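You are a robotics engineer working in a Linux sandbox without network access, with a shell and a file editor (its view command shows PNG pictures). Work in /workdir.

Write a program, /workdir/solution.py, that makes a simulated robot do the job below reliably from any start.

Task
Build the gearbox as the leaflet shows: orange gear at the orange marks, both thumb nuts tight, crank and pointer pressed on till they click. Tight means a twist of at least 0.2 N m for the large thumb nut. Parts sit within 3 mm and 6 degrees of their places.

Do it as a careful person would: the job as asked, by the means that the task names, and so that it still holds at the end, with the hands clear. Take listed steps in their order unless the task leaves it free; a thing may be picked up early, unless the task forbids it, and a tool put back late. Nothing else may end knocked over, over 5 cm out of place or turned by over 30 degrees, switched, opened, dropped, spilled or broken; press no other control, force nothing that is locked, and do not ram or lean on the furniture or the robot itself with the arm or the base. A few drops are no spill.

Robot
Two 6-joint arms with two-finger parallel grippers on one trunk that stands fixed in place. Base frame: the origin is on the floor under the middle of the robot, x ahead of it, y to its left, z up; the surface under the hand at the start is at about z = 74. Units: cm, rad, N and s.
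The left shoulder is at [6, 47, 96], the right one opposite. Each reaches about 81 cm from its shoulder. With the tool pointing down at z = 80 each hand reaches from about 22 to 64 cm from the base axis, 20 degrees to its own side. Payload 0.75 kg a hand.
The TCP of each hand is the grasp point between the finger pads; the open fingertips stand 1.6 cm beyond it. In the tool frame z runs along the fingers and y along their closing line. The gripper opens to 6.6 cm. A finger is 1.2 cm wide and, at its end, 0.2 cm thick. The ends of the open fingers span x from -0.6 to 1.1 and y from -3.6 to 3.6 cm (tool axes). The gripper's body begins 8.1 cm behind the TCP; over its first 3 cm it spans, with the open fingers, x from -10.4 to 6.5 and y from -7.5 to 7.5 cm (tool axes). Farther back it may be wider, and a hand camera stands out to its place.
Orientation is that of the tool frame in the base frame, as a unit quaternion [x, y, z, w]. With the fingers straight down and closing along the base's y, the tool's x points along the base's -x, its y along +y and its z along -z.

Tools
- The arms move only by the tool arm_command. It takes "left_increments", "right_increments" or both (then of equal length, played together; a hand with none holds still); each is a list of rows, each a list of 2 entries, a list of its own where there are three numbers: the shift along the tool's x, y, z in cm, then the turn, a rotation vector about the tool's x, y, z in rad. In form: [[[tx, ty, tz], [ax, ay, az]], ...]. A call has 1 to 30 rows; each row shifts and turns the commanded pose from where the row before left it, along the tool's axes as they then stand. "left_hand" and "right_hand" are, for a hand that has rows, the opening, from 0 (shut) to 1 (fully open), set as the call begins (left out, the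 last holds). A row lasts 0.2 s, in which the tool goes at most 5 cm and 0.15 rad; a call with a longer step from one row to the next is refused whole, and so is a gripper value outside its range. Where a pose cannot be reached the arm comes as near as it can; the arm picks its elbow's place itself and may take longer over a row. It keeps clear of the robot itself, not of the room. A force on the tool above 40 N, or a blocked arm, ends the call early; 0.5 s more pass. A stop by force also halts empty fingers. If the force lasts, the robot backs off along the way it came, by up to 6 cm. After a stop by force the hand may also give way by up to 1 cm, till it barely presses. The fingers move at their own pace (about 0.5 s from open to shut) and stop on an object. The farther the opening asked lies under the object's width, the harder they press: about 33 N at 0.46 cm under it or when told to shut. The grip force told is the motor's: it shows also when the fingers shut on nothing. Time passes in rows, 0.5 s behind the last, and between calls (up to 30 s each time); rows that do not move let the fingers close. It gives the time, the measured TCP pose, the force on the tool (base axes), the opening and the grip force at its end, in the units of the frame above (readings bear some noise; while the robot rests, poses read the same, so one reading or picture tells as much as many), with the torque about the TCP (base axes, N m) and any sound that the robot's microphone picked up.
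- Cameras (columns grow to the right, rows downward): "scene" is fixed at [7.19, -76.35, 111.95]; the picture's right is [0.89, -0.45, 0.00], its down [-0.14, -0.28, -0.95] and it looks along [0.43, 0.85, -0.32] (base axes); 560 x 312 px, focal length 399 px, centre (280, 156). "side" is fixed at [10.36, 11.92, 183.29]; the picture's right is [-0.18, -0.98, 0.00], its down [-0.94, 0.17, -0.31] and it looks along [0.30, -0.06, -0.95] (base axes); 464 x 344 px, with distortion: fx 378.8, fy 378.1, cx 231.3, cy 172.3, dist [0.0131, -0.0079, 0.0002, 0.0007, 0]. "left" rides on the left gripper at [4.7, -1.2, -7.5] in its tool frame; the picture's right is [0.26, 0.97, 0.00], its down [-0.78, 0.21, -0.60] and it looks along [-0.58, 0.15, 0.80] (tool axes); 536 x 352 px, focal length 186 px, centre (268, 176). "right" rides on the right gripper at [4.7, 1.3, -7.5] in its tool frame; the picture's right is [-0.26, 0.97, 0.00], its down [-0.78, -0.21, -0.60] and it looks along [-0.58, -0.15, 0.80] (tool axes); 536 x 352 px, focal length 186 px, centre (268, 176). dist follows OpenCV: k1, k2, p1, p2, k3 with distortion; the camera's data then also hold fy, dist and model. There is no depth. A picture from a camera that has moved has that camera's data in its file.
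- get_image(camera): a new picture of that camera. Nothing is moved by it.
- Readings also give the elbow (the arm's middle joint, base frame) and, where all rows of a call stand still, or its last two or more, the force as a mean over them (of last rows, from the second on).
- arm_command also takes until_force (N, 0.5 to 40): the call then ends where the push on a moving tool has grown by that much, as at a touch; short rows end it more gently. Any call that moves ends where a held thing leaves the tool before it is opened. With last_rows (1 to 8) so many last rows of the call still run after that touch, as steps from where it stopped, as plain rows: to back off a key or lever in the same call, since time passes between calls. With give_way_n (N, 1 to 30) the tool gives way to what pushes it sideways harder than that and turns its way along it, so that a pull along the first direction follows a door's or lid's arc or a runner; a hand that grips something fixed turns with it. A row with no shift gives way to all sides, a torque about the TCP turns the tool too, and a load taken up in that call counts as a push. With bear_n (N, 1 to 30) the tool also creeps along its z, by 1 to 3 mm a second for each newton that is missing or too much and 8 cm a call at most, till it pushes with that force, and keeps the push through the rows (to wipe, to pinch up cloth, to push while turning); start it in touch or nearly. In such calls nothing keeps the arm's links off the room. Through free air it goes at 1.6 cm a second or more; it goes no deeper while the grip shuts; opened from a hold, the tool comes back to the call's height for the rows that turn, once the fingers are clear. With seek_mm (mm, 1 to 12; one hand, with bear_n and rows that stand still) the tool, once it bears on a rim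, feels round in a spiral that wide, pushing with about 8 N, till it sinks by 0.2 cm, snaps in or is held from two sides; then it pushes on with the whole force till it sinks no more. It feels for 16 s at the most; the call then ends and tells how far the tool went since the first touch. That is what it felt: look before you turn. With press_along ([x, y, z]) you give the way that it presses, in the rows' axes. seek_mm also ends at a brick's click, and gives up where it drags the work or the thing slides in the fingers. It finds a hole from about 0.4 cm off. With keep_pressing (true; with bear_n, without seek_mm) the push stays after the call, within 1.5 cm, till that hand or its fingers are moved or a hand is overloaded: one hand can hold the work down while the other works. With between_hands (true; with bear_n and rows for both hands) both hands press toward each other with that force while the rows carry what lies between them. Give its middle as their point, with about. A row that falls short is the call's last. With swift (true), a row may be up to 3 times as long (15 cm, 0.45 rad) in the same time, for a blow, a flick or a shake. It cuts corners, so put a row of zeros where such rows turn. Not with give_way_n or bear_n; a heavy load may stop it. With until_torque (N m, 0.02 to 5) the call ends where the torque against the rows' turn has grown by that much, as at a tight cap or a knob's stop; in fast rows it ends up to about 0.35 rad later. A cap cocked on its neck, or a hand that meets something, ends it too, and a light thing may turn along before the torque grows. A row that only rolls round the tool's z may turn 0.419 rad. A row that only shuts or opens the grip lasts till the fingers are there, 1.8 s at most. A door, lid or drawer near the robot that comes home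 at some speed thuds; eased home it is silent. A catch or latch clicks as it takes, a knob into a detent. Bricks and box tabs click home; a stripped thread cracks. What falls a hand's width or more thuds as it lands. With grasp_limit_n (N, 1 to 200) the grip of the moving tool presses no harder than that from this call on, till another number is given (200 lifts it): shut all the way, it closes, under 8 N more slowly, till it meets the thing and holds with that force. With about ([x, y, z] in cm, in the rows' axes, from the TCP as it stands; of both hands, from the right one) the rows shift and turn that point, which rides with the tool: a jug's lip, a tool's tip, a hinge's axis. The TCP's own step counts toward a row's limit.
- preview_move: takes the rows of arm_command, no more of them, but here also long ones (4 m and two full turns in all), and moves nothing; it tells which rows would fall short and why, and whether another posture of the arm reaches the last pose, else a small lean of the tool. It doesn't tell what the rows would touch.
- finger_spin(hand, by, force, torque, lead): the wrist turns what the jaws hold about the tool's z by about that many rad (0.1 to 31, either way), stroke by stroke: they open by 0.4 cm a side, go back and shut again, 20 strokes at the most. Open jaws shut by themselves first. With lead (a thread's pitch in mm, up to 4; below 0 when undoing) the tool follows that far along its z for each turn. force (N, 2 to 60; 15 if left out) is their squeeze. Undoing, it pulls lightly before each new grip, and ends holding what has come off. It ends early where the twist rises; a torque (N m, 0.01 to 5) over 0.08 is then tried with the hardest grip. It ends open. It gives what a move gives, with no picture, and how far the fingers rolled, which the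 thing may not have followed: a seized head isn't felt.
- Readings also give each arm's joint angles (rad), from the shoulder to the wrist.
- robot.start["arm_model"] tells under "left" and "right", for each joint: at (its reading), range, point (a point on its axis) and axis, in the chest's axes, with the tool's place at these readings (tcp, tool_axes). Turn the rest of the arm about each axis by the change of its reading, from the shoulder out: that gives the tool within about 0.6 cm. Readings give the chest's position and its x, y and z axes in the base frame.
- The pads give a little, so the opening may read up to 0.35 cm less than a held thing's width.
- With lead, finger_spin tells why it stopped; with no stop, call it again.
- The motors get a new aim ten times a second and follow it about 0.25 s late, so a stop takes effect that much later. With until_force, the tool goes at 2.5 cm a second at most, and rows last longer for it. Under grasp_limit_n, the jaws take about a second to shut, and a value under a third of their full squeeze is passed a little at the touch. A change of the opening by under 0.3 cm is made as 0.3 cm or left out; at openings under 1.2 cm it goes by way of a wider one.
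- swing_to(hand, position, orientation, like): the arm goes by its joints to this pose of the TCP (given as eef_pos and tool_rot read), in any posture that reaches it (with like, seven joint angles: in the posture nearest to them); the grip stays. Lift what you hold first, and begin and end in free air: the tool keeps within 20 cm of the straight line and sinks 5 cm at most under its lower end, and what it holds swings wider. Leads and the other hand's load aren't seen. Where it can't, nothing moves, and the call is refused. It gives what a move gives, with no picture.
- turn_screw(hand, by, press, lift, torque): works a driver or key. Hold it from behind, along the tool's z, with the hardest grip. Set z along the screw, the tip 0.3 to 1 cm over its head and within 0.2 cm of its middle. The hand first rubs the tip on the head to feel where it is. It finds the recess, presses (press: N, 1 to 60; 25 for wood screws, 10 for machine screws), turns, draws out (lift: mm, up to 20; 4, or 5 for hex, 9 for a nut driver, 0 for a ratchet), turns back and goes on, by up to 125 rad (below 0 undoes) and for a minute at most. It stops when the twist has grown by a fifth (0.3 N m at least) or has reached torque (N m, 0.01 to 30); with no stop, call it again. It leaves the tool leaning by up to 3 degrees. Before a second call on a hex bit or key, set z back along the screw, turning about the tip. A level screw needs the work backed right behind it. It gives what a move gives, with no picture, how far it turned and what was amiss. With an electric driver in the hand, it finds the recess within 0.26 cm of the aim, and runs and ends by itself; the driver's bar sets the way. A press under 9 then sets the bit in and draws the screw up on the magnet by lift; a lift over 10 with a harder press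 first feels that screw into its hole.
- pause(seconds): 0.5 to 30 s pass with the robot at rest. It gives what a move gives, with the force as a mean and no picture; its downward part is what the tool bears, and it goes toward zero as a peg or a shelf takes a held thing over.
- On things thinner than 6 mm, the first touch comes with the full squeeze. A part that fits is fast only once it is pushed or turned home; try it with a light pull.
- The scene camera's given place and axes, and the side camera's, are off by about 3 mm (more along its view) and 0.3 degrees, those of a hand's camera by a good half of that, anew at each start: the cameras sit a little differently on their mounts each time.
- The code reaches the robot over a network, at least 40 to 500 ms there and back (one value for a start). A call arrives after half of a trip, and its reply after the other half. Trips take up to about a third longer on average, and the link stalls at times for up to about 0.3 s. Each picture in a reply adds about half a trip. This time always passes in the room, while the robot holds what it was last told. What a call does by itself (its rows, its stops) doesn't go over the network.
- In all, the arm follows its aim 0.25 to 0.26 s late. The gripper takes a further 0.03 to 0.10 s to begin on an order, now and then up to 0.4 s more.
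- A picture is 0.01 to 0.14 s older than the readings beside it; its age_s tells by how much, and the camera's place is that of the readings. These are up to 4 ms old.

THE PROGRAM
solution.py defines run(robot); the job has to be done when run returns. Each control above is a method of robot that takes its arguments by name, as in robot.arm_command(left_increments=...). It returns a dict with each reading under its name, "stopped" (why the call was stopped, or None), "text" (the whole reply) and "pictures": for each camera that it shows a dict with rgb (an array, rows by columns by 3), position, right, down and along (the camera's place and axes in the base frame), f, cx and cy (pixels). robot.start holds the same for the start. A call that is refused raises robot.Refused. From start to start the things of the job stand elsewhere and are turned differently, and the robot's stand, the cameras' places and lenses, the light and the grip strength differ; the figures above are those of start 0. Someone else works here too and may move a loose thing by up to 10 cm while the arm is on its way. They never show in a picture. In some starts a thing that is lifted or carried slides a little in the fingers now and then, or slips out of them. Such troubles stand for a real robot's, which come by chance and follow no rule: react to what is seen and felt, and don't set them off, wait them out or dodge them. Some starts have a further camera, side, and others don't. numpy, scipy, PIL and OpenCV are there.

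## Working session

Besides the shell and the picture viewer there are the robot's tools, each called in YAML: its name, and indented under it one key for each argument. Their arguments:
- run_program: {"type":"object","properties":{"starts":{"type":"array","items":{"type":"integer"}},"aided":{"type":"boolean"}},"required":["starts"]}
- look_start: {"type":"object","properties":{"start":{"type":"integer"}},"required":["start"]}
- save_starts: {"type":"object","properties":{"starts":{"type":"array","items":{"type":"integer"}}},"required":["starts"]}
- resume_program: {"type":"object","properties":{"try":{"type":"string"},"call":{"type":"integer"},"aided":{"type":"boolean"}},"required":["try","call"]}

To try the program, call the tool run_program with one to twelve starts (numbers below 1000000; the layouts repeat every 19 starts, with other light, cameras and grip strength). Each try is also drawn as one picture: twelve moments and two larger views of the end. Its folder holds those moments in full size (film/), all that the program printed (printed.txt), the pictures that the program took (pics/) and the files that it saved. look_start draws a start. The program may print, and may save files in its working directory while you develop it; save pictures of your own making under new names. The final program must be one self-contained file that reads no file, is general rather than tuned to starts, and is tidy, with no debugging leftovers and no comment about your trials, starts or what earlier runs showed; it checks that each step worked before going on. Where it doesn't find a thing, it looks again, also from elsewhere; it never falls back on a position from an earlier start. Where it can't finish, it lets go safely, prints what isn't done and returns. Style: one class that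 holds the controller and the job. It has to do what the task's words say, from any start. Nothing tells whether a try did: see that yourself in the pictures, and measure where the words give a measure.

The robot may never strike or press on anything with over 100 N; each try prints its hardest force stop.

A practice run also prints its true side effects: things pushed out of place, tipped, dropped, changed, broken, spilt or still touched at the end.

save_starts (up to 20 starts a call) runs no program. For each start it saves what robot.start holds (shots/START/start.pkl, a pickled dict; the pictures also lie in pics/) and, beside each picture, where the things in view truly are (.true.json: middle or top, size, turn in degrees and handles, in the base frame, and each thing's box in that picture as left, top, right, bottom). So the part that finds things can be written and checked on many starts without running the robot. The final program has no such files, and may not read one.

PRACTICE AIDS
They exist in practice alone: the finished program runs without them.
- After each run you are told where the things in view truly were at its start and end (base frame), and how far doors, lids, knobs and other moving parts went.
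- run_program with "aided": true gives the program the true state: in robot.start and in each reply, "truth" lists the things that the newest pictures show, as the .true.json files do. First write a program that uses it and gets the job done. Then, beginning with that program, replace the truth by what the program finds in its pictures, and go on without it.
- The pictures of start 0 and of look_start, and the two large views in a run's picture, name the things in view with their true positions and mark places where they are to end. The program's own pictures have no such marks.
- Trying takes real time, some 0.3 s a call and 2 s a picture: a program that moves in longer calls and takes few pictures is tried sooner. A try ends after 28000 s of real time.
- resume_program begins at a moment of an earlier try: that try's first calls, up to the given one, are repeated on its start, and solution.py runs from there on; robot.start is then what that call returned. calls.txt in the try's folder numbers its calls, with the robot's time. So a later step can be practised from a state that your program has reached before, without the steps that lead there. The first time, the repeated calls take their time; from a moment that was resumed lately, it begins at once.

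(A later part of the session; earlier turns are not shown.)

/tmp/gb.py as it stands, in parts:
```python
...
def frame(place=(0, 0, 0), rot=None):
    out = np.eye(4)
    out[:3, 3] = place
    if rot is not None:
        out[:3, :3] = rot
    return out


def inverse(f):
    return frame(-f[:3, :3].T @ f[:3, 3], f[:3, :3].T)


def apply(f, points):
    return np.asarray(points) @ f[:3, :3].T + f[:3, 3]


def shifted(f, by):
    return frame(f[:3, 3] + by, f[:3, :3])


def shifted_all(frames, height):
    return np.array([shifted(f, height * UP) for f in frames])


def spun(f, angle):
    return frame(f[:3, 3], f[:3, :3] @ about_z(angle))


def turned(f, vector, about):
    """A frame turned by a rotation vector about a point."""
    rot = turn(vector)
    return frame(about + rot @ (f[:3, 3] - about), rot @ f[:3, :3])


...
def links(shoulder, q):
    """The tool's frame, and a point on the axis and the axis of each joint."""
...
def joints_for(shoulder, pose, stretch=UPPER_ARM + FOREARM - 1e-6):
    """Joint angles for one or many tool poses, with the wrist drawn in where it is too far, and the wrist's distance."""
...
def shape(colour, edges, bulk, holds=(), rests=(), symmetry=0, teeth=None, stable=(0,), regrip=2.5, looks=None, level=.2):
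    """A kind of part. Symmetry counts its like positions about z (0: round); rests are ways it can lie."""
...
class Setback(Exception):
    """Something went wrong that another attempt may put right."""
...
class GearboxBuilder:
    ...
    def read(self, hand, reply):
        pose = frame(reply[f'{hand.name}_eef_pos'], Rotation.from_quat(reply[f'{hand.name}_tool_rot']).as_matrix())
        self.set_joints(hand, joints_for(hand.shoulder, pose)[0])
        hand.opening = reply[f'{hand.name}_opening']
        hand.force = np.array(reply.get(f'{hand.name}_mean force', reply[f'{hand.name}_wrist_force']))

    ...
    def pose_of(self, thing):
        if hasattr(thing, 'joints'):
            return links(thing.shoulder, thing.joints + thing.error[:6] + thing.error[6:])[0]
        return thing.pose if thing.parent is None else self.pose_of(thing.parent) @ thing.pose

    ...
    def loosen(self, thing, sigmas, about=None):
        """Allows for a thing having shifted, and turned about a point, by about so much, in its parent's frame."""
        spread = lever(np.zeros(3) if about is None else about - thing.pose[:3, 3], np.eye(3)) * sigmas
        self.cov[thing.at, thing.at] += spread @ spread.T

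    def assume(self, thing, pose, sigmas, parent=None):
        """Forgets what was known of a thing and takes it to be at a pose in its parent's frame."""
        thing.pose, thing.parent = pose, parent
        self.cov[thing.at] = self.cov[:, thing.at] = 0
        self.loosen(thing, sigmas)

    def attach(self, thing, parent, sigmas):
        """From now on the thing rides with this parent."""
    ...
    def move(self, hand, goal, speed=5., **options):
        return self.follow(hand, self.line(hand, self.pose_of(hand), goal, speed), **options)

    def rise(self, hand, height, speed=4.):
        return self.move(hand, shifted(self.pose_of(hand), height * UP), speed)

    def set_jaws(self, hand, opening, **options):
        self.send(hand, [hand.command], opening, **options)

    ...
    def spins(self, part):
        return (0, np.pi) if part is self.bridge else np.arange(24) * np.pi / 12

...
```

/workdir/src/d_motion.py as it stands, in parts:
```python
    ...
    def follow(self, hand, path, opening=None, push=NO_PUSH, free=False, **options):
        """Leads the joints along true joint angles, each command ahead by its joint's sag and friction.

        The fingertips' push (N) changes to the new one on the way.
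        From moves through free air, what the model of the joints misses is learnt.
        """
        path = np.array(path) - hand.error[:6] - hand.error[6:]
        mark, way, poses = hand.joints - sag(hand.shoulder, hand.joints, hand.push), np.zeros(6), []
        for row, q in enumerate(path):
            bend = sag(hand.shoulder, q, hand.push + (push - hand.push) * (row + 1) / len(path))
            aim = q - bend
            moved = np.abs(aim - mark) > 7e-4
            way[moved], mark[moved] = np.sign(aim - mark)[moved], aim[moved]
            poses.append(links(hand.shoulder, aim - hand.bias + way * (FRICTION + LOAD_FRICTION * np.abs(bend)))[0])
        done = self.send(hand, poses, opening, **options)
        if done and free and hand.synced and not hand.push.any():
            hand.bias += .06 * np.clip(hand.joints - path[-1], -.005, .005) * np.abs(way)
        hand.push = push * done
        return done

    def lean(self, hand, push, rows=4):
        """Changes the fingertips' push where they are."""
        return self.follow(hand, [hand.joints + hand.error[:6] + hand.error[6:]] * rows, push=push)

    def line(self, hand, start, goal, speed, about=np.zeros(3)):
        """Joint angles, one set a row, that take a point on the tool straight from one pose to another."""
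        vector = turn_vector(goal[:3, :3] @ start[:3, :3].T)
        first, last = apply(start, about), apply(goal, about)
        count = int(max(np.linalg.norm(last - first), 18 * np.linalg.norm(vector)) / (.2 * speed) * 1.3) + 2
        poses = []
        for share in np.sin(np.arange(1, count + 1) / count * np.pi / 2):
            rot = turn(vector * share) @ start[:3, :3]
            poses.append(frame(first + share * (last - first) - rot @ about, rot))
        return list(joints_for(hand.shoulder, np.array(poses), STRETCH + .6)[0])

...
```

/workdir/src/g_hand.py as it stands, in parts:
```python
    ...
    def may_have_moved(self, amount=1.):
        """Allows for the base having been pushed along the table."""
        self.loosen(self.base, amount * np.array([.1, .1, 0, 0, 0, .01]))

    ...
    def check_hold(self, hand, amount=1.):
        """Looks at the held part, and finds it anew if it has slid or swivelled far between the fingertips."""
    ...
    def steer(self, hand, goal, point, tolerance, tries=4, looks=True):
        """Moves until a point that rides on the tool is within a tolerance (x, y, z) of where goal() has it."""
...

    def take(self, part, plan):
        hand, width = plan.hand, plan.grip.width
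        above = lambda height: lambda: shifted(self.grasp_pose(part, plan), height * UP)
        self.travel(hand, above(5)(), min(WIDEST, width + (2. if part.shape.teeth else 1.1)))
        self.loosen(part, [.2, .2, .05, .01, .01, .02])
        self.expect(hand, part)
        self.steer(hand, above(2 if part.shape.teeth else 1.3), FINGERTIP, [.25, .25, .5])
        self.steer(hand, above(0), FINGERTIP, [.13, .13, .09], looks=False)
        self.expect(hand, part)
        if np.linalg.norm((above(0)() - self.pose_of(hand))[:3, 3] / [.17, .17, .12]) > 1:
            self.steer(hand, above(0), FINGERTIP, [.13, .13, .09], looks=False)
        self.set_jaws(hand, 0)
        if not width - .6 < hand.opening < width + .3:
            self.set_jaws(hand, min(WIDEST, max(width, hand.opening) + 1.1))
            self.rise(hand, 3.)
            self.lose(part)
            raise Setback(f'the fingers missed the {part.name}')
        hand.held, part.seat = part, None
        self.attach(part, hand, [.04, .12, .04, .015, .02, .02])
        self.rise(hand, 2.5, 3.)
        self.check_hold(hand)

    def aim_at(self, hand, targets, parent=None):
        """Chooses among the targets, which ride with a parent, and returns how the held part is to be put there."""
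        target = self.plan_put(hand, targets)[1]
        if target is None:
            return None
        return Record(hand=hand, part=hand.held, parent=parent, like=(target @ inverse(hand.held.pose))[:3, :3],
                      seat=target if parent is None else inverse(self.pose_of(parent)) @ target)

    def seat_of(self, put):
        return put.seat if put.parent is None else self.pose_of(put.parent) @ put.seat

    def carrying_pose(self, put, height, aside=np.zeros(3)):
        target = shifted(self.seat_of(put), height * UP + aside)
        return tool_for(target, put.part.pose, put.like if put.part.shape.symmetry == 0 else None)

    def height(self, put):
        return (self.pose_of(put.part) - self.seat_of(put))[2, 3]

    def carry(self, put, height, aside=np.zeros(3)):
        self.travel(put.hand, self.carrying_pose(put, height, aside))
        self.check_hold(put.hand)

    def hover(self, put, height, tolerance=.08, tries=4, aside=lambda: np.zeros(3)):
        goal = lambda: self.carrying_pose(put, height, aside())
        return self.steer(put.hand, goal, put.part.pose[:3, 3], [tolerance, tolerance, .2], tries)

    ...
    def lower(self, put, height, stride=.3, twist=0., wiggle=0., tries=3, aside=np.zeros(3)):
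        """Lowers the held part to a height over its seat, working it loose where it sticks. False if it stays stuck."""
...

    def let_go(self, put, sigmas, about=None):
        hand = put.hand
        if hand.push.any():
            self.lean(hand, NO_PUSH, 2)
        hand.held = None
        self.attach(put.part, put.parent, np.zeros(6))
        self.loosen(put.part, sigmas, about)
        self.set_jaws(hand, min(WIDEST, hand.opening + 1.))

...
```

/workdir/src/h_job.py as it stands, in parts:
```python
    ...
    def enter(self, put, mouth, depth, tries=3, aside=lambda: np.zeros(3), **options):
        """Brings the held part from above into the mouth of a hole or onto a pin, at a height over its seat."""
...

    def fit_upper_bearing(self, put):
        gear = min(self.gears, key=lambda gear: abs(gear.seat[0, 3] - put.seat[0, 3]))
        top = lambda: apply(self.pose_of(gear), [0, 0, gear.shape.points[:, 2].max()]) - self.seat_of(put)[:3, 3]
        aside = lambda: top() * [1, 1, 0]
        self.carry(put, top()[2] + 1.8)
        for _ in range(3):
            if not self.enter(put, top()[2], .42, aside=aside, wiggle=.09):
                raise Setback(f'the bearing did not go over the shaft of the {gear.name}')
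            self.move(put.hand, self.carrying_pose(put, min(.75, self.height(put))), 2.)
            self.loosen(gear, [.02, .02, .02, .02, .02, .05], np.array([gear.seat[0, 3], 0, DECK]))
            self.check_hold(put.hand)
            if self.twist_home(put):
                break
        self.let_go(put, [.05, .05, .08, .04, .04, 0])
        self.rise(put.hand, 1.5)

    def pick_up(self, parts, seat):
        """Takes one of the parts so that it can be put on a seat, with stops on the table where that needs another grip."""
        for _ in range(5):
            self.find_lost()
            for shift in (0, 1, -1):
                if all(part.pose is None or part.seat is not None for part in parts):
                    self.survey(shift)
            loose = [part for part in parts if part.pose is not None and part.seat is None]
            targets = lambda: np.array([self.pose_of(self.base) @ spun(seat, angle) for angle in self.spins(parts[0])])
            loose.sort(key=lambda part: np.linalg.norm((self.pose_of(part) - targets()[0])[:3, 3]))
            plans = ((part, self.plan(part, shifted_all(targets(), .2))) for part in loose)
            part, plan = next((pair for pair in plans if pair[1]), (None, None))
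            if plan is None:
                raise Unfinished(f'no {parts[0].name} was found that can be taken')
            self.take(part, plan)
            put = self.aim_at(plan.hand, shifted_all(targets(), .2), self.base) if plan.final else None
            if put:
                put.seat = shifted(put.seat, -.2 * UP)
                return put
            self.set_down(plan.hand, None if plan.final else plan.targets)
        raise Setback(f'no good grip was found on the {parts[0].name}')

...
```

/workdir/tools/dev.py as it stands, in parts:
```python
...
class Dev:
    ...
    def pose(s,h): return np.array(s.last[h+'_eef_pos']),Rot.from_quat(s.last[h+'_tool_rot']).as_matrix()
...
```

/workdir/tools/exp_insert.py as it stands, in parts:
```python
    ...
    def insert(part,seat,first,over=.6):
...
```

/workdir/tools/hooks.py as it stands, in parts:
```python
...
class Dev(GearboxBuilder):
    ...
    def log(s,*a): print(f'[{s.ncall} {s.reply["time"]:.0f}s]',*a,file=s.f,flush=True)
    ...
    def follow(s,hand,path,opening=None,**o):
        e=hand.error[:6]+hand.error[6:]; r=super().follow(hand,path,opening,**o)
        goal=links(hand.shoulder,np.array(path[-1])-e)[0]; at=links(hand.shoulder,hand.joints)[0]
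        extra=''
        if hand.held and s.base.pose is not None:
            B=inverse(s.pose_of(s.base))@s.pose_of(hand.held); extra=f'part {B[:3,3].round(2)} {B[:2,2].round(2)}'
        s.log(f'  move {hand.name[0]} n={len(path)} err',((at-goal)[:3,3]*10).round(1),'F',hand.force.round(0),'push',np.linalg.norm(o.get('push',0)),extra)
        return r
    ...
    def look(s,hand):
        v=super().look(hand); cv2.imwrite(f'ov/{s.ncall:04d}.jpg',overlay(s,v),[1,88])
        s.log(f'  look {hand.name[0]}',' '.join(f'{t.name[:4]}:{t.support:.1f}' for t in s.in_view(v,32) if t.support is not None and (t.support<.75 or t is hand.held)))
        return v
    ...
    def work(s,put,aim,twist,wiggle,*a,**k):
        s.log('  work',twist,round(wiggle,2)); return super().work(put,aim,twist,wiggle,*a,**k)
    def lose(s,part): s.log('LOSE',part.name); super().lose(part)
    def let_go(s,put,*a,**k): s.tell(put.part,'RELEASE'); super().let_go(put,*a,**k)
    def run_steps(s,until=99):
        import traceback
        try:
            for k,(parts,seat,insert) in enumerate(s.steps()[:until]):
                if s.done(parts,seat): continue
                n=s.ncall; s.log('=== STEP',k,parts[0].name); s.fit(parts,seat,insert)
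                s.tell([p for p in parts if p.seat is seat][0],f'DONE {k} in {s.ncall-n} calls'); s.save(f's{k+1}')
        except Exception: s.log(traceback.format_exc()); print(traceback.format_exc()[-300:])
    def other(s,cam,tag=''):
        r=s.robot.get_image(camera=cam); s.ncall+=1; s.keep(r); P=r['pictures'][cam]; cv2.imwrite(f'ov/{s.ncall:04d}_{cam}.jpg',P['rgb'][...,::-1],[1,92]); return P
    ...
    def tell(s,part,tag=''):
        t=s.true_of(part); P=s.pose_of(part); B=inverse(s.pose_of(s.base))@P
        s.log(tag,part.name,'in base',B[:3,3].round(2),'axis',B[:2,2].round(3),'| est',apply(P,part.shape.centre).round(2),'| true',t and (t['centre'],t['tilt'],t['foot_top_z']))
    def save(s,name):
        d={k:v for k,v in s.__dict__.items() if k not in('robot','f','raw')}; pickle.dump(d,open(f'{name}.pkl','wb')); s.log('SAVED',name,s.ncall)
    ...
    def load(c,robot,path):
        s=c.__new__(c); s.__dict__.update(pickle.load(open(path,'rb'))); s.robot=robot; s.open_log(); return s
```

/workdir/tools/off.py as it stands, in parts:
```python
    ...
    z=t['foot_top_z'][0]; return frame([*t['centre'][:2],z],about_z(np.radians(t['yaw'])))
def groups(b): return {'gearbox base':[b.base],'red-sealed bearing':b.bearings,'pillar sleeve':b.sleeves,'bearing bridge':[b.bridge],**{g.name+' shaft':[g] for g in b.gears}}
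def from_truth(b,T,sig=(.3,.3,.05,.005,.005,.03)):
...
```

View /workdir/view/a.png

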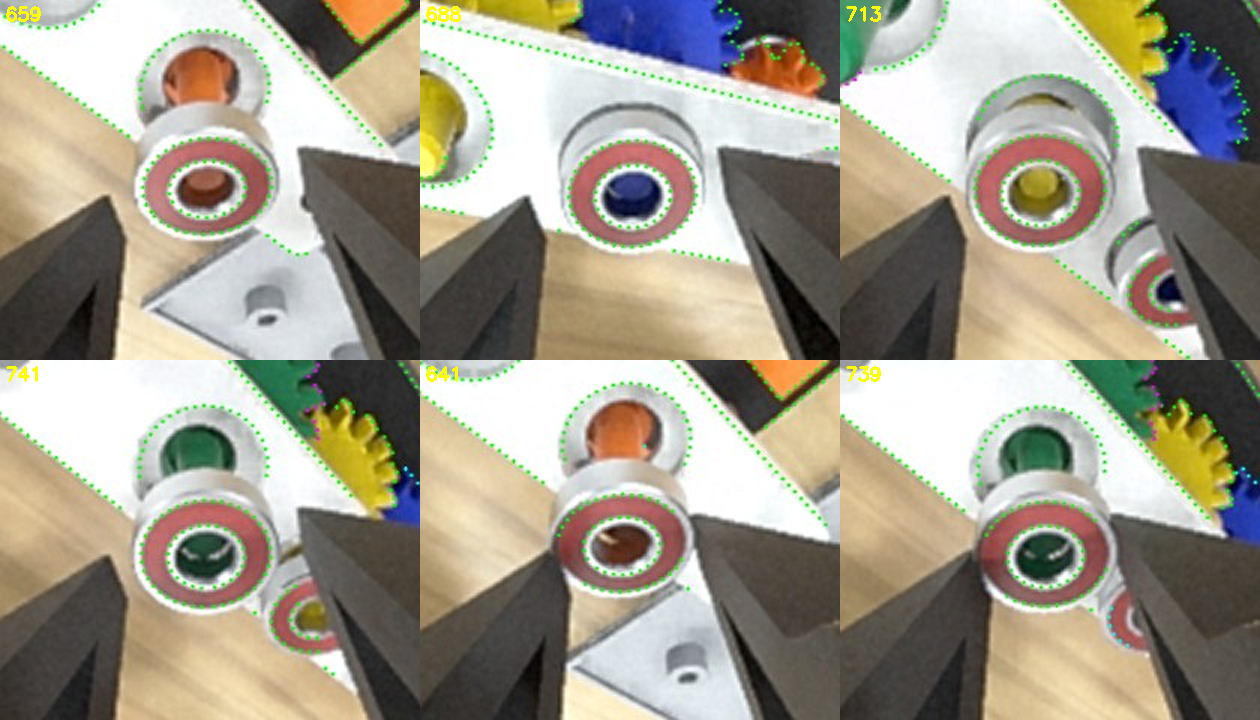

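View /workdir/view/b.png

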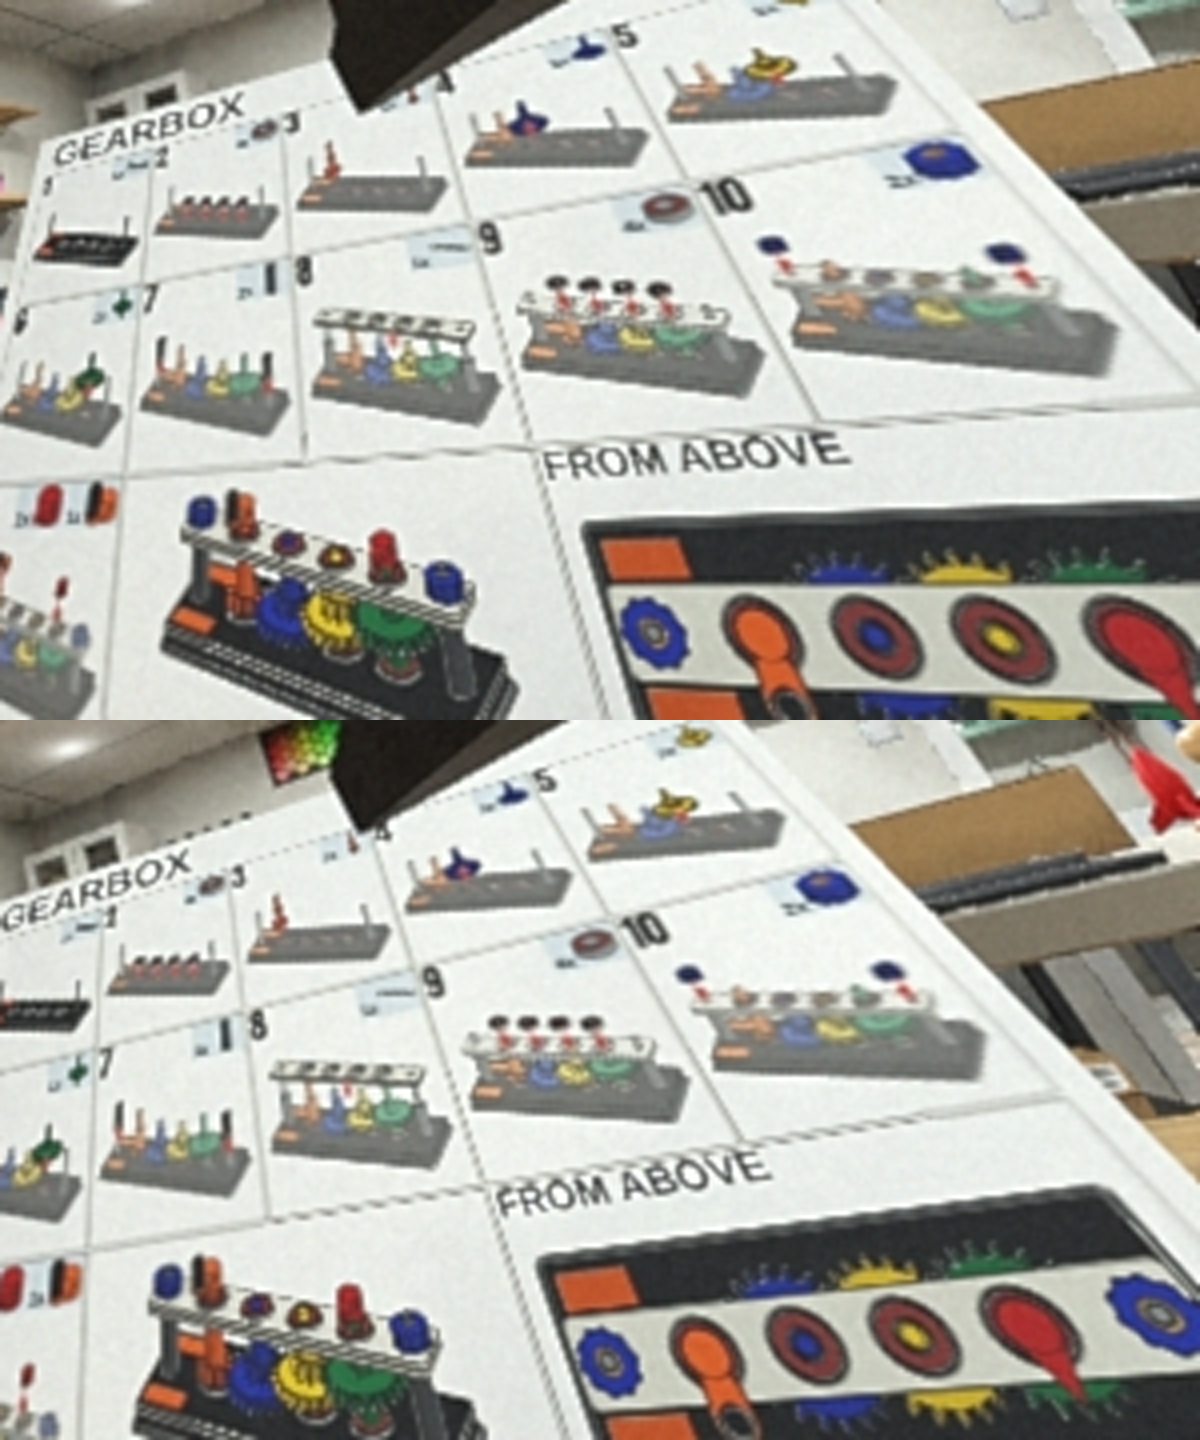

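```bash
cd /workdir && python - <<'E'
p='src/g_hand.py'; s=open(p).read()
s=s.replace("""    def take(self, part, plan):
        hand, width""","""    def grasp(self, part, plan):
        hand, width""")
s=s.replace("""        self.attach(part, hand, [.04, .12, .04, .015, .02, .02])
        self.rise(hand, 2.5, 3.)
        self.check_hold(hand)
""","""        self.attach(part, hand, [.04, .12, .04, .015, .02, .02])

    def take(self, part, plan):
        self.grasp(part, plan)
        self.rise(plan.hand, 2.5, 3.)
        self.check_hold(plan.hand)
""")
open(p,'w').write(s)
E
cat > solution.py <<'E'
import sys; sys.path.insert(0,'/workdir/tools')
from hooks import *
def run(robot):
    b=Dev.load(robot,'/workdir/runs/018_start47/u.pkl')
    ups=sorted([p for p in b.bearings if p.seat is not None and p.seat[2,3]>7],key=lambda p:p.seat[0,3])
    h=b.hands[1]
    for k in (3,0,2,1):
        part=ups[k]; seat=part.seat; b.log('=== TEST',k)
        b.assume(part,shifted(seat,[0,0,2.35 if k in(0,3) else .7]),[.15,.15,.1,.02,.02,0],b.base)
        T=np.array([b.pose_of(b.base)@spun(seat,a) for a in b.spins(part)])
        plan=b.plan(part,shifted_all(T,.3),[h]); b.grasp(part,plan); b.check_hold(h); b.tell(part,'GRIPPED')
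        put=b.aim_at(h,shifted_all(T,.2),b.base); put.like=b.pose_of(h)[:3,:3]; put.seat=shifted(put.seat,-.2*UP)
        try:
          if k in (3,2):
            for F in (2,4,6,9,12,15,18,22,26):
                aim=b.carrying_pose(put,b.height(put)-.03)
                b.move(h,aim,1.,push=-F*UP); b.log('   F',F,'h',round(b.height(put),2))
                if F in (9,18,26): b.check_hold(h); b.tell(part,'P'); b.tell(b.gears[k])
                if b.height(put)<.1: break
          else:
            for F,w,tw in ((2,.05,0),(2,.1,0),(4,.05,0),(4,0,.25),(7,.05,0),(7,0,.25),(10,.05,0),(10,0,.25),(14,.04,.2),(14,.04,.2)):
                aim=b.carrying_pose(put,b.height(put)-.04); mid=apply(aim@part.pose,[0,0,.4]); poses=[]
                for row in range(1,18):
                    ph,sz=min(row,16)*np.pi/4,min(1,row/3,max(0,16-row)/3)
                    poses.append(turned(aim,np.array([w*sz*math.cos(ph),w*sz*math.sin(ph),tw*math.sin(ph)]),mid))
                h.push=-F*UP; b.follow(h,joints_for(h.shoulder,np.array(poses),STRETCH+.6)[0],push=h.push); b.log('   F',F,w,tw,'h',round(b.height(put),2))
                if tw: b.check_hold(h); b.tell(part,'P')
                if b.height(put)<.1: break
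          b.let_go(put,[.05,.05,.1,.04,.04,0])
        except Setback as e: b.log(e); b.set_jaws(h,3.6)
        b.rise(h,2.5); b.look(h)
        if part.pose is not None: b.tell(part,'END')
        part.seat=seat
E
```

```text
(no output)
```

resume_program:
  try: "018_start47"
  call: 743
  aided: true

```text
start 47: the program ran to its end; ended at 1531 s after 114 calls; force stops 0; side effects: none; picture: runs/019_start47/film.png
truly, at the start (base frame, cm): gearbox base middle [45.4, -6.2, 79.0], turned -87.0 degrees; orange gear shaft middle [55.5, 16.7, 79.0], turned -62.0 degrees; blue gear shaft middle [34.4, -2.0, 77.8], turned 96.0 degrees; yellow gear shaft middle [33.2, 23.2, 77.8], turned -67.0 degrees; green gear shaft middle [42.8, 40.7, 78.6], turned -139.0 degrees; red-sealed bearing middle [49.6, -23.3, 75.3], turned -92.0 degrees; red-sealed bearing middle [49.4, -28.3, 75.3], turned -92.0 degrees; red-sealed bearing middle [49.3, -33.2, 75.3], turned -92.0 degrees; red-sealed bearing middle [49.2, -38.2, 75.3], turned -92.0 degrees; red-sealed bearing middle [43.4, -23.1, 75.3], turned -92.0 degrees; red-sealed bearing middle [43.2, -28.1, 75.3], turned -92.0 degrees; red-sealed bearing middle [43.1, -33.1, 75.3], turned -92.0 degrees; red-sealed bearing middle [43.0, -38.1, 75.3], turned -92.0 degrees; bearing bridge middle [55.6, -33.4, 75.8], turned -92.0 degrees; pillar sleeve middle [51.2, 28.1, 76.9], turned -70.0 degrees; pillar sleeve middle [51.6, 42.2, 76.5], turned -120.0 degrees
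truly, at the end (base frame, cm): gearbox base middle [44.1, -6.3, 79.0], turned -87.0 degrees; orange gear shaft middle [43.7, -0.4, 79.7], turned -73.0 degrees; blue gear shaft middle [44.0, -4.4, 78.9], turned 89.0 degrees; yellow gear shaft middle [44.2, -8.3, 78.9], turned -18.0 degrees; green gear shaft middle [44.3, -12.4, 79.7], turned -103.0 degrees; red-sealed bearing middle [44.0, -4.4, 82.2], turned -78.0 degrees; red-sealed bearing middle [44.3, -12.4, 82.5], turned -34.0 degrees; red-sealed bearing middle [43.8, -0.4, 76.0], turned -78.0 degrees; red-sealed bearing middle [43.7, -0.4, 82.6], turned -81.0 degrees; red-sealed bearing middle [44.2, -8.4, 82.2], turned -39.0 degrees; bearing bridge middle [44.1, -6.4, 81.6], turned -87.0 degrees; pillar sleeve middle [43.5, 3.9, 78.6], turned -90.0 degrees; pillar sleeve middle [44.6, -16.5, 78.6], turned 172.0 degrees; large thumb nut middle [48.9, -43.3, 75.0], turned -91.0 degrees; large thumb nut middle [28.0, -38.2, 74.6], turned 20.0 degrees; hand crank middle [34.0, 16.0, 74.9], turned 3.0 degrees
```

```bash
cd /workdir; cut -c1-190 runs/019_start47/log.txt | grep -v 'look'| awk '/GRIPPED/{f=1} /TEST/{f=0;print} f' | head -120
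```

```text
[743 1337s] === TEST 3
[757 1352s] GRIPPED bearing in base [ 5.98  0.17 10.08] axis [ 0.012 -0.005] | est [ 44.37 -12.36  84.47] | true ([44.7, -12.1, 84.5], 3, [84.0, 85.0])
[758 1354s]   move r n=3 err [ 0.6 -0.3  0.2] F [-2. -2.  3.] push 2.0 part [ 6.01  0.1  10.06] [0. 0.]
[758 1354s]    F 2 h 2.36
[759 1355s]   move r n=2 err [-0.4 -1.1  0.1] F [0. 1. 6.] push 4.0 part [ 6.11 -0.   10.05] [-0.  0.]
[759 1355s]    F 4 h 2.35
[760 1356s]   move r n=2 err [ 0.  -0.3 -0.4] F [2. 2. 6.] push 6.0 part [6.02 0.05 9.97] [ 0. -0.]
[760 1356s]    F 6 h 2.27
[761 1358s]   move r n=2 err [-1.5 -1.7 -0.7] F [-2. -0.  8.] push 9.0 part [ 6.18 -0.12  9.88] [-0.01  0.  ]
[761 1358s]    F 9 h 2.18
[762 1358s] P bearing in base [ 6.15 -0.09  9.94] axis [ 0.012 -0.013] | est [ 44.1  -12.55  84.33] | true ([44.4, -12.3, 84.3], 4, [83.8, 84.8])
[762 1358s]  green gear in base [ 6.05 -0.04  1.07] axis [-0.017  0.01 ] | est [ 44.19 -12.36  79.71] | true ([44.5, -12.3, 79.7], 1, [75.0, 84.5])
[763 1360s]   move r n=4 err [-1.1 -1.3 -0.4] F [-1. -2. 10.] push 12.0 part [ 6.14 -0.06  9.87] [-0.01 -0.  ]
[763 1360s]    F 12 h 2.17
[764 1361s]   move r n=3 err [-0.6 -1.3 -1.7] F [ 0.  1. 13.] push 15.0 part [ 6.13 -0.03  9.67] [-0.  0.]
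[764 1361s]    F 15 h 1.97
[765 1362s]   move r n=2 err [-1.4 -2.3 -3.8] F [ 2.  0. 14.] push 18.0 part [ 6.25 -0.13  9.27] [-0.01  0.01]
[765 1362s]    F 18 h 1.57
[766 1362s] P bearing in base [ 6.26 -0.11  9.26] axis [-0.007  0.005] | est [ 44.07 -12.65  83.65] | true ([44.4, -12.4, 83.6], 2, [83.2, 84.1])
[766 1362s]  green gear in base [ 6.05 -0.04  1.07] axis [-0.017  0.011] | est [ 44.17 -12.36  79.71] | true ([44.4, -12.3, 79.7], 2, [74.9, 84.4])
[767 1364s]   move r n=3 err [ -3.3  -4.2 -12. ] F [ 4.  3. 17.] push 22.0 part [ 6.45 -0.33  8.05] [-0.02  0.02]
[767 1364s]    F 22 h 0.35
[768 1366s]   move r n=5 err [-4.  -4.4 -5.5] F [ 1.  1. 31.] push 26.0 part [ 6.48 -0.4   7.49] [-0.02  0.02]
[768 1366s]    F 26 h -0.21
[769 1366s]   REFIT bearing [-0.85  0.   -0.49] [ -0. -46.   0.]
[769 1366s] P bearing in base [5.9  0.25 8.15] axis [ 0.504 -0.499] | est [ 44.21 -12.49  82.42] | true ([44.2, -12.6, 82.5], 3, [82.1, 83.0])
[769 1366s]  green gear in base [ 6.05 -0.04  1.07] axis [-0.017  0.011] | est [ 44.16 -12.36  79.71] | true ([44.3, -12.4, 79.7], 4, [74.7, 84.6])
[769 1366s] RELEASE bearing in base [5.9  0.25 8.15] axis [ 0.504 -0.499] | est [ 44.21 -12.49  82.42] | true ([44.2, -12.6, 82.5], 3, [82.1, 83.0])
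[770 1367s]   move r n=2 err [0.4 0.1 0.9] F [0. 1. 0.] push 0.0 part [5.89 0.3  8.24] [ 0.5 -0.5]
[772 1370s]   move r n=6 err [-0.3 -0.1 -1.2] F [-0. -1. -3.] push 0.0 
[773 1370s] END bearing in base [5.73 0.41 8.33] axis [ 0.503 -0.543] | est [ 44.34 -12.33  82.59] | true ([44.4, -12.4, 82.5], 0, [82.1, 82.9])
[773 1370s] === TEST 0
[787 1387s] GRIPPED bearing in base [-5.96  0.16 10.04] axis [ 0.004 -0.002] | est [44.13 -0.49 84.44] | true ([44.3, -0.3, 84.4], 1, [84.0, 84.9])
[788 1391s]   move r n=17 err [ 0.4 -1.5 -0.3] F [-3. -4.  2.] push 2.0 part [-5.89 -0.01  9.98] [-0.01  0.  ]
[788 1391s]    F 2 0.05 0 h 2.28
[789 1395s]   move r n=17 err [ 0.9 -3.8 -0.1] F [-3. -4.  1.] push 2.0 part [-5.67  0.04  9.93] [-0. -0.]
[789 1395s]    F 2 0.1 0 h 2.23
[790 1400s]   move r n=17 err [-0.3 -2.9 -0.7] F [-3. -4.  4.] push 4.0 part [-5.75 -0.09  9.82] [-0.  0.]
[790 1400s]    F 4 0.05 0 h 2.12
[791 1405s]   move r n=17 err [-0.6 -0.5  0.4] F [3. 3. 1.] push 4.0 part [-6.   -0.11  9.82] [-0.  0.]
[791 1405s]    F 4 0 0.25 h 2.12
[792 1405s] P bearing in base [-6.02 -0.09  9.85] axis [ 0.067 -0.075] | est [43.85 -0.46 84.25] | true ([44.1, -0.2, 84.2], 9, [83.5, 84.9])
[793 1410s]   move r n=17 err [-1.3 -3.3 -0.9] F [-4. -4.  7.] push 7.0 part [-5.74 -0.15  9.74] [-0. -0.]
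[793 1410s]    F 7 0.05 0 h 2.04
[794 1416s]   move r n=17 err [ 0.6 -0.8  0.2] F [2. 5. 5.] push 7.0 part [-5.95  0.02  9.72] [-0.01 -0.  ]
[794 1416s]    F 7 0 0.25 h 2.02
[795 1416s] P bearing in base [-5.99  0.01  9.75] axis [ 0.042 -0.048] | est [43.96 -0.48 84.15] | true ([44.2, -0.3, 84.1], 7, [83.5, 84.7])
[796 1420s]   move r n=17 err [-0.7 -2.6 -2.8] F [-4. -5.  6.] push 10.0 part [-5.79 -0.11  9.45] [-0.01  0.  ]
[796 1420s]    F 10 0.05 0 h 1.75
[797 1426s]   move r n=17 err [-0.6 -1.8 -1.4] F [-2. -4.  5.] push 10.0 part [-5.86 -0.11  9.28] [-0.01  0.  ]
[797 1426s]    F 10 0 0.25 h 1.58
[798 1426s] P bearing in base [-5.85 -0.14  9.32] axis [ 0.017 -0.017] | est [43.82 -0.62 83.72] | true ([44.1, -0.4, 83.7], 4, [83.1, 84.2])
[799 1431s]   move r n=17 err [-2.8 -2.8 -5.9] F [-4. -4.  9.] push 14.0 part [-5.38 -0.66  8.71] [-0.01  0.01]
[799 1431s]    F 14 0.04 0.2 h 1.01
[800 1431s] P bearing in base [-5.5  -0.49  8.75] axis [-0.002 -0.004] | est [43.48 -0.98 83.16] | true ([43.6, -0.8, 83.1], 3, [82.6, 83.6])
[801 1436s]   move r n=17 err [-3.1  0.1 -5.3] F [-2. -2.  7.] push 14.0 part [-5.6  -0.74  8.19] [-0.01  0.  ]
[801 1436s]    F 14 0.04 0.2 h 0.49
[802 1436s] P bearing in base [-5.65 -0.7   8.24] axis [ 0.02 -0.02] | est [43.26 -0.84 82.64] | true ([43.4, -0.7, 82.6], 4, [82.1, 83.1])
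[802 1436s] RELEASE bearing in base [-5.65 -0.7   8.24] axis [ 0.02 -0.02] | est [43.26 -0.84 82.64] | true ([43.4, -0.7, 82.6], 4, [82.1, 83.1])
[803 1438s]   move r n=2 err [ 1.5  0.8 10.1] F [-3. -5.  0.] push 0.0 part [-5.76 -0.53  9.23] [ 0.03 -0.03]
[805 1440s]   move r n=6 err [-0.8 -0.6  3.3] F [-1. -2. -2.] push 0.0 
[806 1440s] END bearing in base [-5.81 -0.5   9.03] axis [ 0.008 -0.024] | est [43.45 -0.67 83.43] | true ([43.7, -0.4, 82.6], 1, [82.1, 83.0])
[806 1440s] === TEST 2
[817 1454s] GRIPPED bearing in base [1.86 0.26 8.54] axis [ 0.02  -0.024] | est [44.35 -8.34 82.94] | true ([44.4, -8.2, 82.9], 3, [82.5, 83.4])
[818 1456s]   move r n=5 err [0.4 0.1 0.8] F [-1. -2.  3.] push 2.0 part [1.97 0.05 8.59] [ 0.01 -0.  ]
[818 1456s]    F 2 h 0.89
[819 1457s]   move r n=2 err [-0.4 -0.8  0.1] F [-3. -3.  5.] push 4.0 part [ 2.07 -0.04  8.58] [-0.  0.]
[819 1457s]    F 4 h 0.88
[820 1458s]   move r n=2 err [-0.3 -0.7  0.1] F [-2. -3.  6.] push 6.0 part [ 2.06 -0.03  8.56] [-0.  0.]
[820 1458s]    F 6 h 0.86
[821 1460s]   move r n=2 err [-0.2 -0.7 -0.1] F [1. 1. 8.] push 9.0 part [ 2.07 -0.02  8.52] [-0.  0.]
[821 1460s]    F 9 h 0.82
[822 1460s] P bearing in base [2.08 0.01 8.54] axis [ 0.03  -0.034] | est [44.1  -8.56 82.94] | true ([44.2, -8.4, 82.9], 6, [82.4, 83.4])
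[822 1460s]  yellow gear in base [2.01 0.02 1.14] axis [-0.019  0.022] | est [44.19 -8.41 78.99] | true ([44.2, -8.3, 79.0], 0, [75.1, 82.8])
[823 1462s]   move r n=7 err [-2.4 -2.6 -2.5] F [-3. -2.  7.] push 12.0 part [ 2.26 -0.27  8.28] [-0.01  0.01]
[823 1462s]    F 12 h 0.58
[824 1464s]   move r n=4 err [-1.  -1.4 -2.2] F [-2. -2. 13.] push 15.0 part [ 2.14 -0.1   8.03] [-0.01  0.  ]
[824 1464s]    F 15 h 0.33
[825 1465s]   move r n=3 err [-0.8 -0.6 -3.6] F [-2.  0. 16.] push 18.0 part [ 2.06 -0.08  7.64] [-0.  0.]
[825 1465s]    F 18 h -0.06
[826 1465s] P bearing in base [2.03 0.03 7.72] axis [-0.042  0.036] | est [44.13 -8.49 82.12] | true ([44.1, -8.4, 82.2], 4, [81.7, 82.7])
[826 1465s]  yellow gear in base [2.01 0.02 1.14] axis [-0.019  0.022] | est [44.18 -8.41 78.98] | true ([44.2, -8.4, 78.9], 1, [75.0, 82.7])
[826 1465s] RELEASE bearing in base [2.03 0.03 7.72] axis [-0.042  0.036] | est [44.13 -8.49 82.12] | true ([44.1, -8.4, 82.2], 4, [81.7, 82.7])
[827 1467s]   move r n=2 err [1.2 0.4 0.6] F [0. 1. 1.] push 0.0 part [1.98 0.15 7.78] [-0.04  0.03]
[829 1470s]   move r n=6 err [-0.4 -0.8 -1.3] F [-1.  0. -2.] push 0.0 
[830 1470s] END bearing in base [1.99 0.11 7.72] axis [-0.05   0.034] | est [44.2  -8.45 82.11] | true ([44.2, -8.3, 82.2], 5, [81.7, 82.7])
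[830 1470s] === TEST 1
[840 1481s] GRIPPED bearing in base [-1.99 -0.07  8.37] axis [ 0.003 -0.02 ] | est [43.9  -4.51 82.77] | true ([43.9, -4.4, 82.8], 2, [82.4, 83.2])
[841 1486s]   move r n=17 err [-0.2 -1.4 -0.3] F [-4. -4.  2.] push 2.0 part [-1.86  0.01  8.31] [-0.  0.]
[841 1486s]    F 2 0.05 0 h 0.61
[842 1490s]   move r n=17 err [-1.3 -2.1 -0.8] F [-4. -4.  1.] push 2.0 part [-1.8  -0.11  8.19] [-0.  0.]
[842 1490s]    F 2 0.1 0 h 0.49
[843 1494s]   move r n=17 err [-0.9 -0.6  0.3] F [-3. -3.  5.] push 4.0 part [-1.95 -0.05  8.18] [-0. -0.]
[843 1494s]    F 4 0.05 0 h 0.48
[844 1500s]   move r n=17 err [-1.4 -0.5  0.2] F [2. 3. 2.] push 4.0 part [-1.96 -0.1   8.16] [-0. -0.]
[844 1500s]    F 4 0 0.25 h 0.46
[845 1500s] P bearing in base [-2.   -0.04  8.19] axis [ 0.049 -0.053] | est [43.9  -4.52 82.58] | true ([44.0, -4.4, 82.6], 7, [82.0, 83.2])
[846 1505s]   move r n=17 err [-1.  -1.6 -0. ] F [-3. -3.  6.] push 7.0 part [-1.84 -0.1   8.16] [-0.  0.]
[846 1505s]    F 7 0.05 0 h 0.46
[847 1510s]   move r n=17 err [-0.6 -0.9  0.1] F [-2. -0.  1.] push 7.0 part [-1.93 -0.03  8.13] [0. 0.]
[847 1510s]    F 7 0 0.25 h 0.43
[848 1510s] P bearing in base [-1.98  0.01  8.15] axis [ 0.043 -0.043] | est [43.95 -4.54 82.54] | true ([44.0, -4.4, 82.6], 7, [82.0, 83.2])
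[849 1515s]   move r n=17 err [-0.9 -0.4 -1.1] F [-5. -3.  8.] push 10.0 part [-1.97 -0.06  8.01] [ 0. -0.]
[849 1515s]    F 10 0.05 0 h 0.31
[850 1521s]   move r n=17 err [-0.6  0.1  0. ] F [-3. -4.  9.] push 10.0 part [-2.03 -0.04  7.98] [-0.    0.01]
[850 1521s]    F 10 0 0.25 h 0.28
[851 1521s] P bearing in base [-2.04 -0.02  8.04] axis [ 0.043 -0.04 ] | est [43.91 -4.48 82.44] | true ([44.0, -4.4, 82.4], 8, [81.8, 83.1])
[852 1526s]   move r n=17 err [-1.3 -0.1 -2.6] F [-0. -0. 10.] push 14.0 part [-1.99 -0.09  7.75] [-0. -0.]
[852 1526s]    F 14 0.04 0.2 h 0.05
[853 1526s] P bearing in base [-2.03 -0.03  7.77] axis [ 0.01  -0.018] | est [43.9  -4.49 82.16] | true ([44.0, -4.4, 82.2], 4, [81.7, 82.7])
[853 1526s] RELEASE bearing in base [-2.03 -0.03  7.77] axis [ 0.01  -0.018] | est [43.9  -4.49 82.16] | true ([44.0, -4.4, 82.2], 4, [81.7, 82.7])
[854 1528s]   move r n=2 err [ 0.1 -0.1  0.3] F [-0.  0.  0.] push 0.0 part [-2.02 -0.03  7.8 ] [ 0.01 -0.02]
[856 1531s]   move r n=6 err [ 0.  -0.3  3.9] F [-1. -1. -2.] push 0.0 
[857 1531s] END bearing in base [-2.05 -0.05  7.69] axis [ 0.005 -0.023] | est [43.88 -4.47 82.08] | true ([44.0, -4.4, 82.2], 4, [81.7, 82.7])
```

```bash
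cd /workdir && python - <<'E'
p='src/d_motion.py'; s=open(p).read()
s=s.replace("""        mark, way, poses = hand.joints - sag(hand.shoulder, hand.joints, hand.push), np.zeros(6), []
""","""        mark, way = hand.joints - sag(hand.shoulder, hand.joints, hand.push), np.zeros(6)
        poses = [] if opening is None else [hand.command]
""")
s=s.replace("""    def line(self, hand,""","""    def give(self, hand):
        \"\"\"How far the fingertips yield to a push on something below them, in cm for each newton.\"\"\"
        bent = [links(hand.shoulder, hand.joints + sag(hand.shoulder, hand.joints, push))[0] for push in (-UP, NO_PUSH)]
        return apply(bent[0], FINGERTIP)[2] - apply(bent[1], FINGERTIP)[2]

    def line(self, hand,""")
open(p,'w').write(s)
p='src/g_hand.py'; s=open(p).read()
s=s.replace("""    def let_go(self""","""    def press(self, put, height, most, wiggle=0., force=4.):
        \"\"\"Pushes a tight part straight down to a height over its seat, as hard as it takes. False if the most won't do.\"\"\"
        hand, rot, stuck = put.hand, self.pose_of(put.hand)[:3, :3], 0
        for _ in range(24):
            before = self.height(put)
            level = max(height - .08, before - .3)
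            aim = frame(self.seat_of(put)[:3, 3] + level * UP - rot @ put.part.pose[:3, 3], rot)
            self.move(hand, aim, 2., push=-force * UP)
            if wiggle and before - self.height(put) < .1:
                self.work(put, aim, 0, wiggle, force, 1)
            stuck = stuck + 1 if force >= most and before - self.height(put) < .05 else 0
            lag = self.height(put) - level
            force = np.clip(force + (3.5 if before - self.height(put) < .05 else np.clip(lag / self.give(hand), -8, 3.5)), 3, most)
            if self.height(put) < height or stuck > 1 or put.clicked():
                break
        put.force = force
        return self.height(put) < height

    def touching(self, put, place, height=0.):
        \"\"\"The tool pose with the lowest corners of the fingertips at a height over a place.\"\"\"
        corner = FINGERTIP + [np.clip(-3.5 * put.like[2, 0], -TIP_HALF, TIP_HALF), 0, 0]
        return frame(place + height * UP - put.like @ corner, put.like)

    def let_go(self""")
s=s.replace("""        return Record(hand=hand, part=hand.held, parent=parent, like=(target @ inverse(hand.held.pose))[:3, :3],
""","""        return Record(hand=hand, part=hand.held, parent=parent, like=(target @ inverse(hand.held.pose))[:3, :3], clicked=lambda: False,
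""")
open(p,'w').write(s)
p='src/h_job.py'; s=open(p).read()
a=s.index("    def fit_upper_bearing"); b=s.index("    def pick_up")
s=s[:a]+'''    def level_bearing(self, put, force):
        """Presses a bearing down with both fingertips, first on one side of its bore and then on the other."""
        hand = put.hand
        across = np.cross(put.like[:, 1], UP)
        top = lambda side: apply(self.pose_of(put.part), [0, 0, .8]) + .5 * side * across
        first = 1 if self.pose_of(put.part)[:3, 2] @ across < 0 else -1
        self.move(hand, self.touching(put, top(first), .7))
        self.set_jaws(hand, 1.35)
        for side in (first, -first):
            self.steer(hand, lambda: self.touching(put, top(side), .35), FINGERTIP, [.15, .15, .3], 2)
            self.move(hand, self.touching(put, top(side)), 2., push=-2 * UP)
            self.lean(hand, -force * UP, 5)
            self.lean(hand, -2 * UP)
            self.rise(hand, .4)
            self.loosen(put.part, [.03, .03, .08, .04, .04, 0])
            self.may_have_moved(.5)
        self.set_jaws(hand, 3.6)

    def fit_upper_bearing(self, put):
        gear = min(self.gears, key=lambda gear: abs(gear.seat[0, 3] - put.seat[0, 3]))
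        top = lambda: apply(self.pose_of(gear), [0, 0, gear.shape.points[:, 2].max()]) - self.seat_of(put)[:3, 3]
        self.carry(put, top()[2] + 1.8)
        if not self.enter(put, top()[2], .3, aside=lambda: top() * [1, 1, 0], wiggle=.09):
            raise Setback(f'the bearing did not go over the shaft of the {gear.name}')
        put.force = 4.
        if self.height(put) > 1.2:
            self.press(put, .9, 22.)
            self.may_have_moved(.5)
            self.check_hold(put.hand)
        self.press(put, .1, 22., .1, max(4., put.force - 3))
        self.may_have_moved(.5)
        self.loosen(gear, [.02, .02, .02, .02, .02, .05], np.array([gear.seat[0, 3], 0, DECK]))
        self.check_hold(put.hand)
        self.let_go(put, [.05, .05, .08, .04, .04, 0])
        self.level_bearing(put, 24.)
        self.rise(put.hand, 1.2)

'''+s[b:]
open(p,'w').write(s)
p='tools/hooks.py'; s=open(p).read()
s=s.replace("    def lose(s,part)","    def level_bearing(s,put,*a): s.look(put.hand); s.tell(put.part,'BEFORE LEVEL'); super().level_bearing(put,*a)\n    def lose(s,part)")
open(p,'w').write(s)
p='tools/off.py'; s=open(p).read()
s=s.replace("'bearing bridge':[b.bridge],","'bearing bridge':[b.bridge],'large thumb nut':b.nuts,'hand crank':[b.crank],'pointer cap':[b.pointer],")
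open(p,'w').write(s)
E
cat > solution.py <<'E'
import sys; sys.path.insert(0,'/workdir/tools')
from hooks import *
def run(robot):
    b=Dev.load(robot,'/workdir/runs/016_start47/s11.pkl')
    b.run_steps()
    seat=frame([10.2,0,8.15]); b.log('=== NUT')
    put=b.pick_up(b.nuts,seat); h=put.hand; mouth=1.75
    b.carry(put,mouth+1.8); b.hover(put,mouth+.35); b.tell(put.part,'ABOVE')
    b.save('n0')
    b.lower(put,mouth-.6,.2,wiggle=.08,tries=2); b.check_hold(h); b.tell(put.part,'ON')
    for k in range(4):
        aim=b.carrying_pose(put,b.height(put)-.05); c=b.seat_of(put)[:3,3]
        n=10; poses=[turned(aim,-.11*(r+1)*UP,c) for r in range(n)]
        h.push=-3*UP; b.follow(h,joints_for(h.shoulder,np.array(poses),STRETCH+.6)[0],push=h.push); b.check_hold(h); b.tell(put.part,'TURNED')
        b.log('torque',b.reply['right_torque'],(joints_for(h.shoulder,h.command)[0]-h.joints).round(3))
        b.let_go(put,[.03,.03,.03,.02,.02,0]); b.look(h); b.tell(put.part,'OPEN')
        now=b.pose_of(h); poses=[turned(now,.11*(r+1)*UP,c) for r in range(n)]
        b.follow(h,joints_for(h.shoulder,np.array(poses),STRETCH+.6)[0]); b.look(h)
        b.set_jaws(h,0); h.held=put.part; b.attach(put.part,h,[.04,.12,.04,.015,.02,.02]); b.check_hold(h); b.log('opening',h.opening)
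E
```

```text
(no output)
```

resume_program:
  try: "016_start47"
  call: 617
  aided: true

```text
start 47: the program crashed; ended at 1569 s after 295 calls; force stops 0; side effects: gb nut0 is still touched; picture: runs/020_start47/film.png
truly, at the start (base frame, cm): gearbox base middle [45.4, -6.2, 79.0], turned -87.0 degrees; orange gear shaft middle [55.5, 16.7, 79.0], turned -62.0 degrees; blue gear shaft middle [34.4, -2.0, 77.8], turned 96.0 degrees; yellow gear shaft middle [33.2, 23.2, 77.8], turned -67.0 degrees; green gear shaft middle [42.8, 40.7, 78.6], turned -139.0 degrees; red-sealed bearing middle [49.6, -23.3, 75.3], turned -92.0 degrees; red-sealed bearing middle [49.4, -28.3, 75.3], turned -92.0 degrees; red-sealed bearing middle [49.3, -33.2, 75.3], turned -92.0 degrees; red-sealed bearing middle [49.2, -38.2, 75.3], turned -92.0 degrees; red-sealed bearing middle [43.4, -23.1, 75.3], turned -92.0 degrees; red-sealed bearing middle [43.2, -28.1, 75.3], turned -92.0 degrees; red-sealed bearing middle [43.1, -33.1, 75.3], turned -92.0 degrees; red-sealed bearing middle [43.0, -38.1, 75.3], turned -92.0 degrees; bearing bridge middle [55.6, -33.4, 75.8], turned -92.0 degrees; pillar sleeve middle [51.2, 28.1, 76.9], turned -70.0 degrees; pillar sleeve middle [51.6, 42.2, 76.5], turned -120.0 degrees
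truly, at the end (base frame, cm): gearbox base middle [44.3, -6.2, 79.0], turned -89.0 degrees; orange gear shaft middle [44.1, -0.2, 79.7], turned -72.0 degrees; blue gear shaft middle [44.2, -4.2, 78.9], turned 83.0 degrees; yellow gear shaft middle [44.4, -8.2, 78.9], turned -19.0 degrees; green gear shaft middle [44.4, -12.2, 79.7], turned -104.0 degrees; red-sealed bearing middle [44.2, -4.2, 82.2], turned -99.0 degrees; red-sealed bearing middle [44.4, -12.2, 82.2], turned -40.0 degrees; red-sealed bearing middle [44.1, -0.2, 76.0], turned -80.0 degrees; red-sealed bearing middle [44.1, -0.2, 82.0], turned -90.0 degrees; red-sealed bearing middle [44.3, -8.2, 82.0], turned -88.0 degrees; bearing bridge middle [44.3, -6.2, 81.6], turned -89.0 degrees; pillar sleeve middle [44.1, 4.0, 78.6], turned -92.0 degrees; pillar sleeve middle [44.5, -16.4, 78.6], turned 170.0 degrees; large thumb nut middle [44.5, -16.4, 83.5], turned -176.0 degrees; large thumb nut middle [28.0, -38.2, 74.6], turned 20.0 degrees; hand crank middle [34.0, 16.0, 74.9], turned 3.0 degrees
Traceback (most recent call last):
  File "solution.py", line 19, in run
    b.set_jaws(h,0); h.held=put.part; b.attach(put.part,h,[.04,.12,.04,.015,.02,.02]); b.check_hold(h); b.log('opening',h.opening)
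                                                                                       ~~~~~~~~~~~~^^^
  File "/tmp/gb.py", line 1384, in check_hold
    self.dropped(hand)
    ~~~~~~~~~~~~^^^^^^
  File "/tmp/gb.py", line 1356, in dropped
    raise Setback(f'the {part.name} slipped out of the fingers')
gb.Setback: the thumb nut slipped out of the fingers
```

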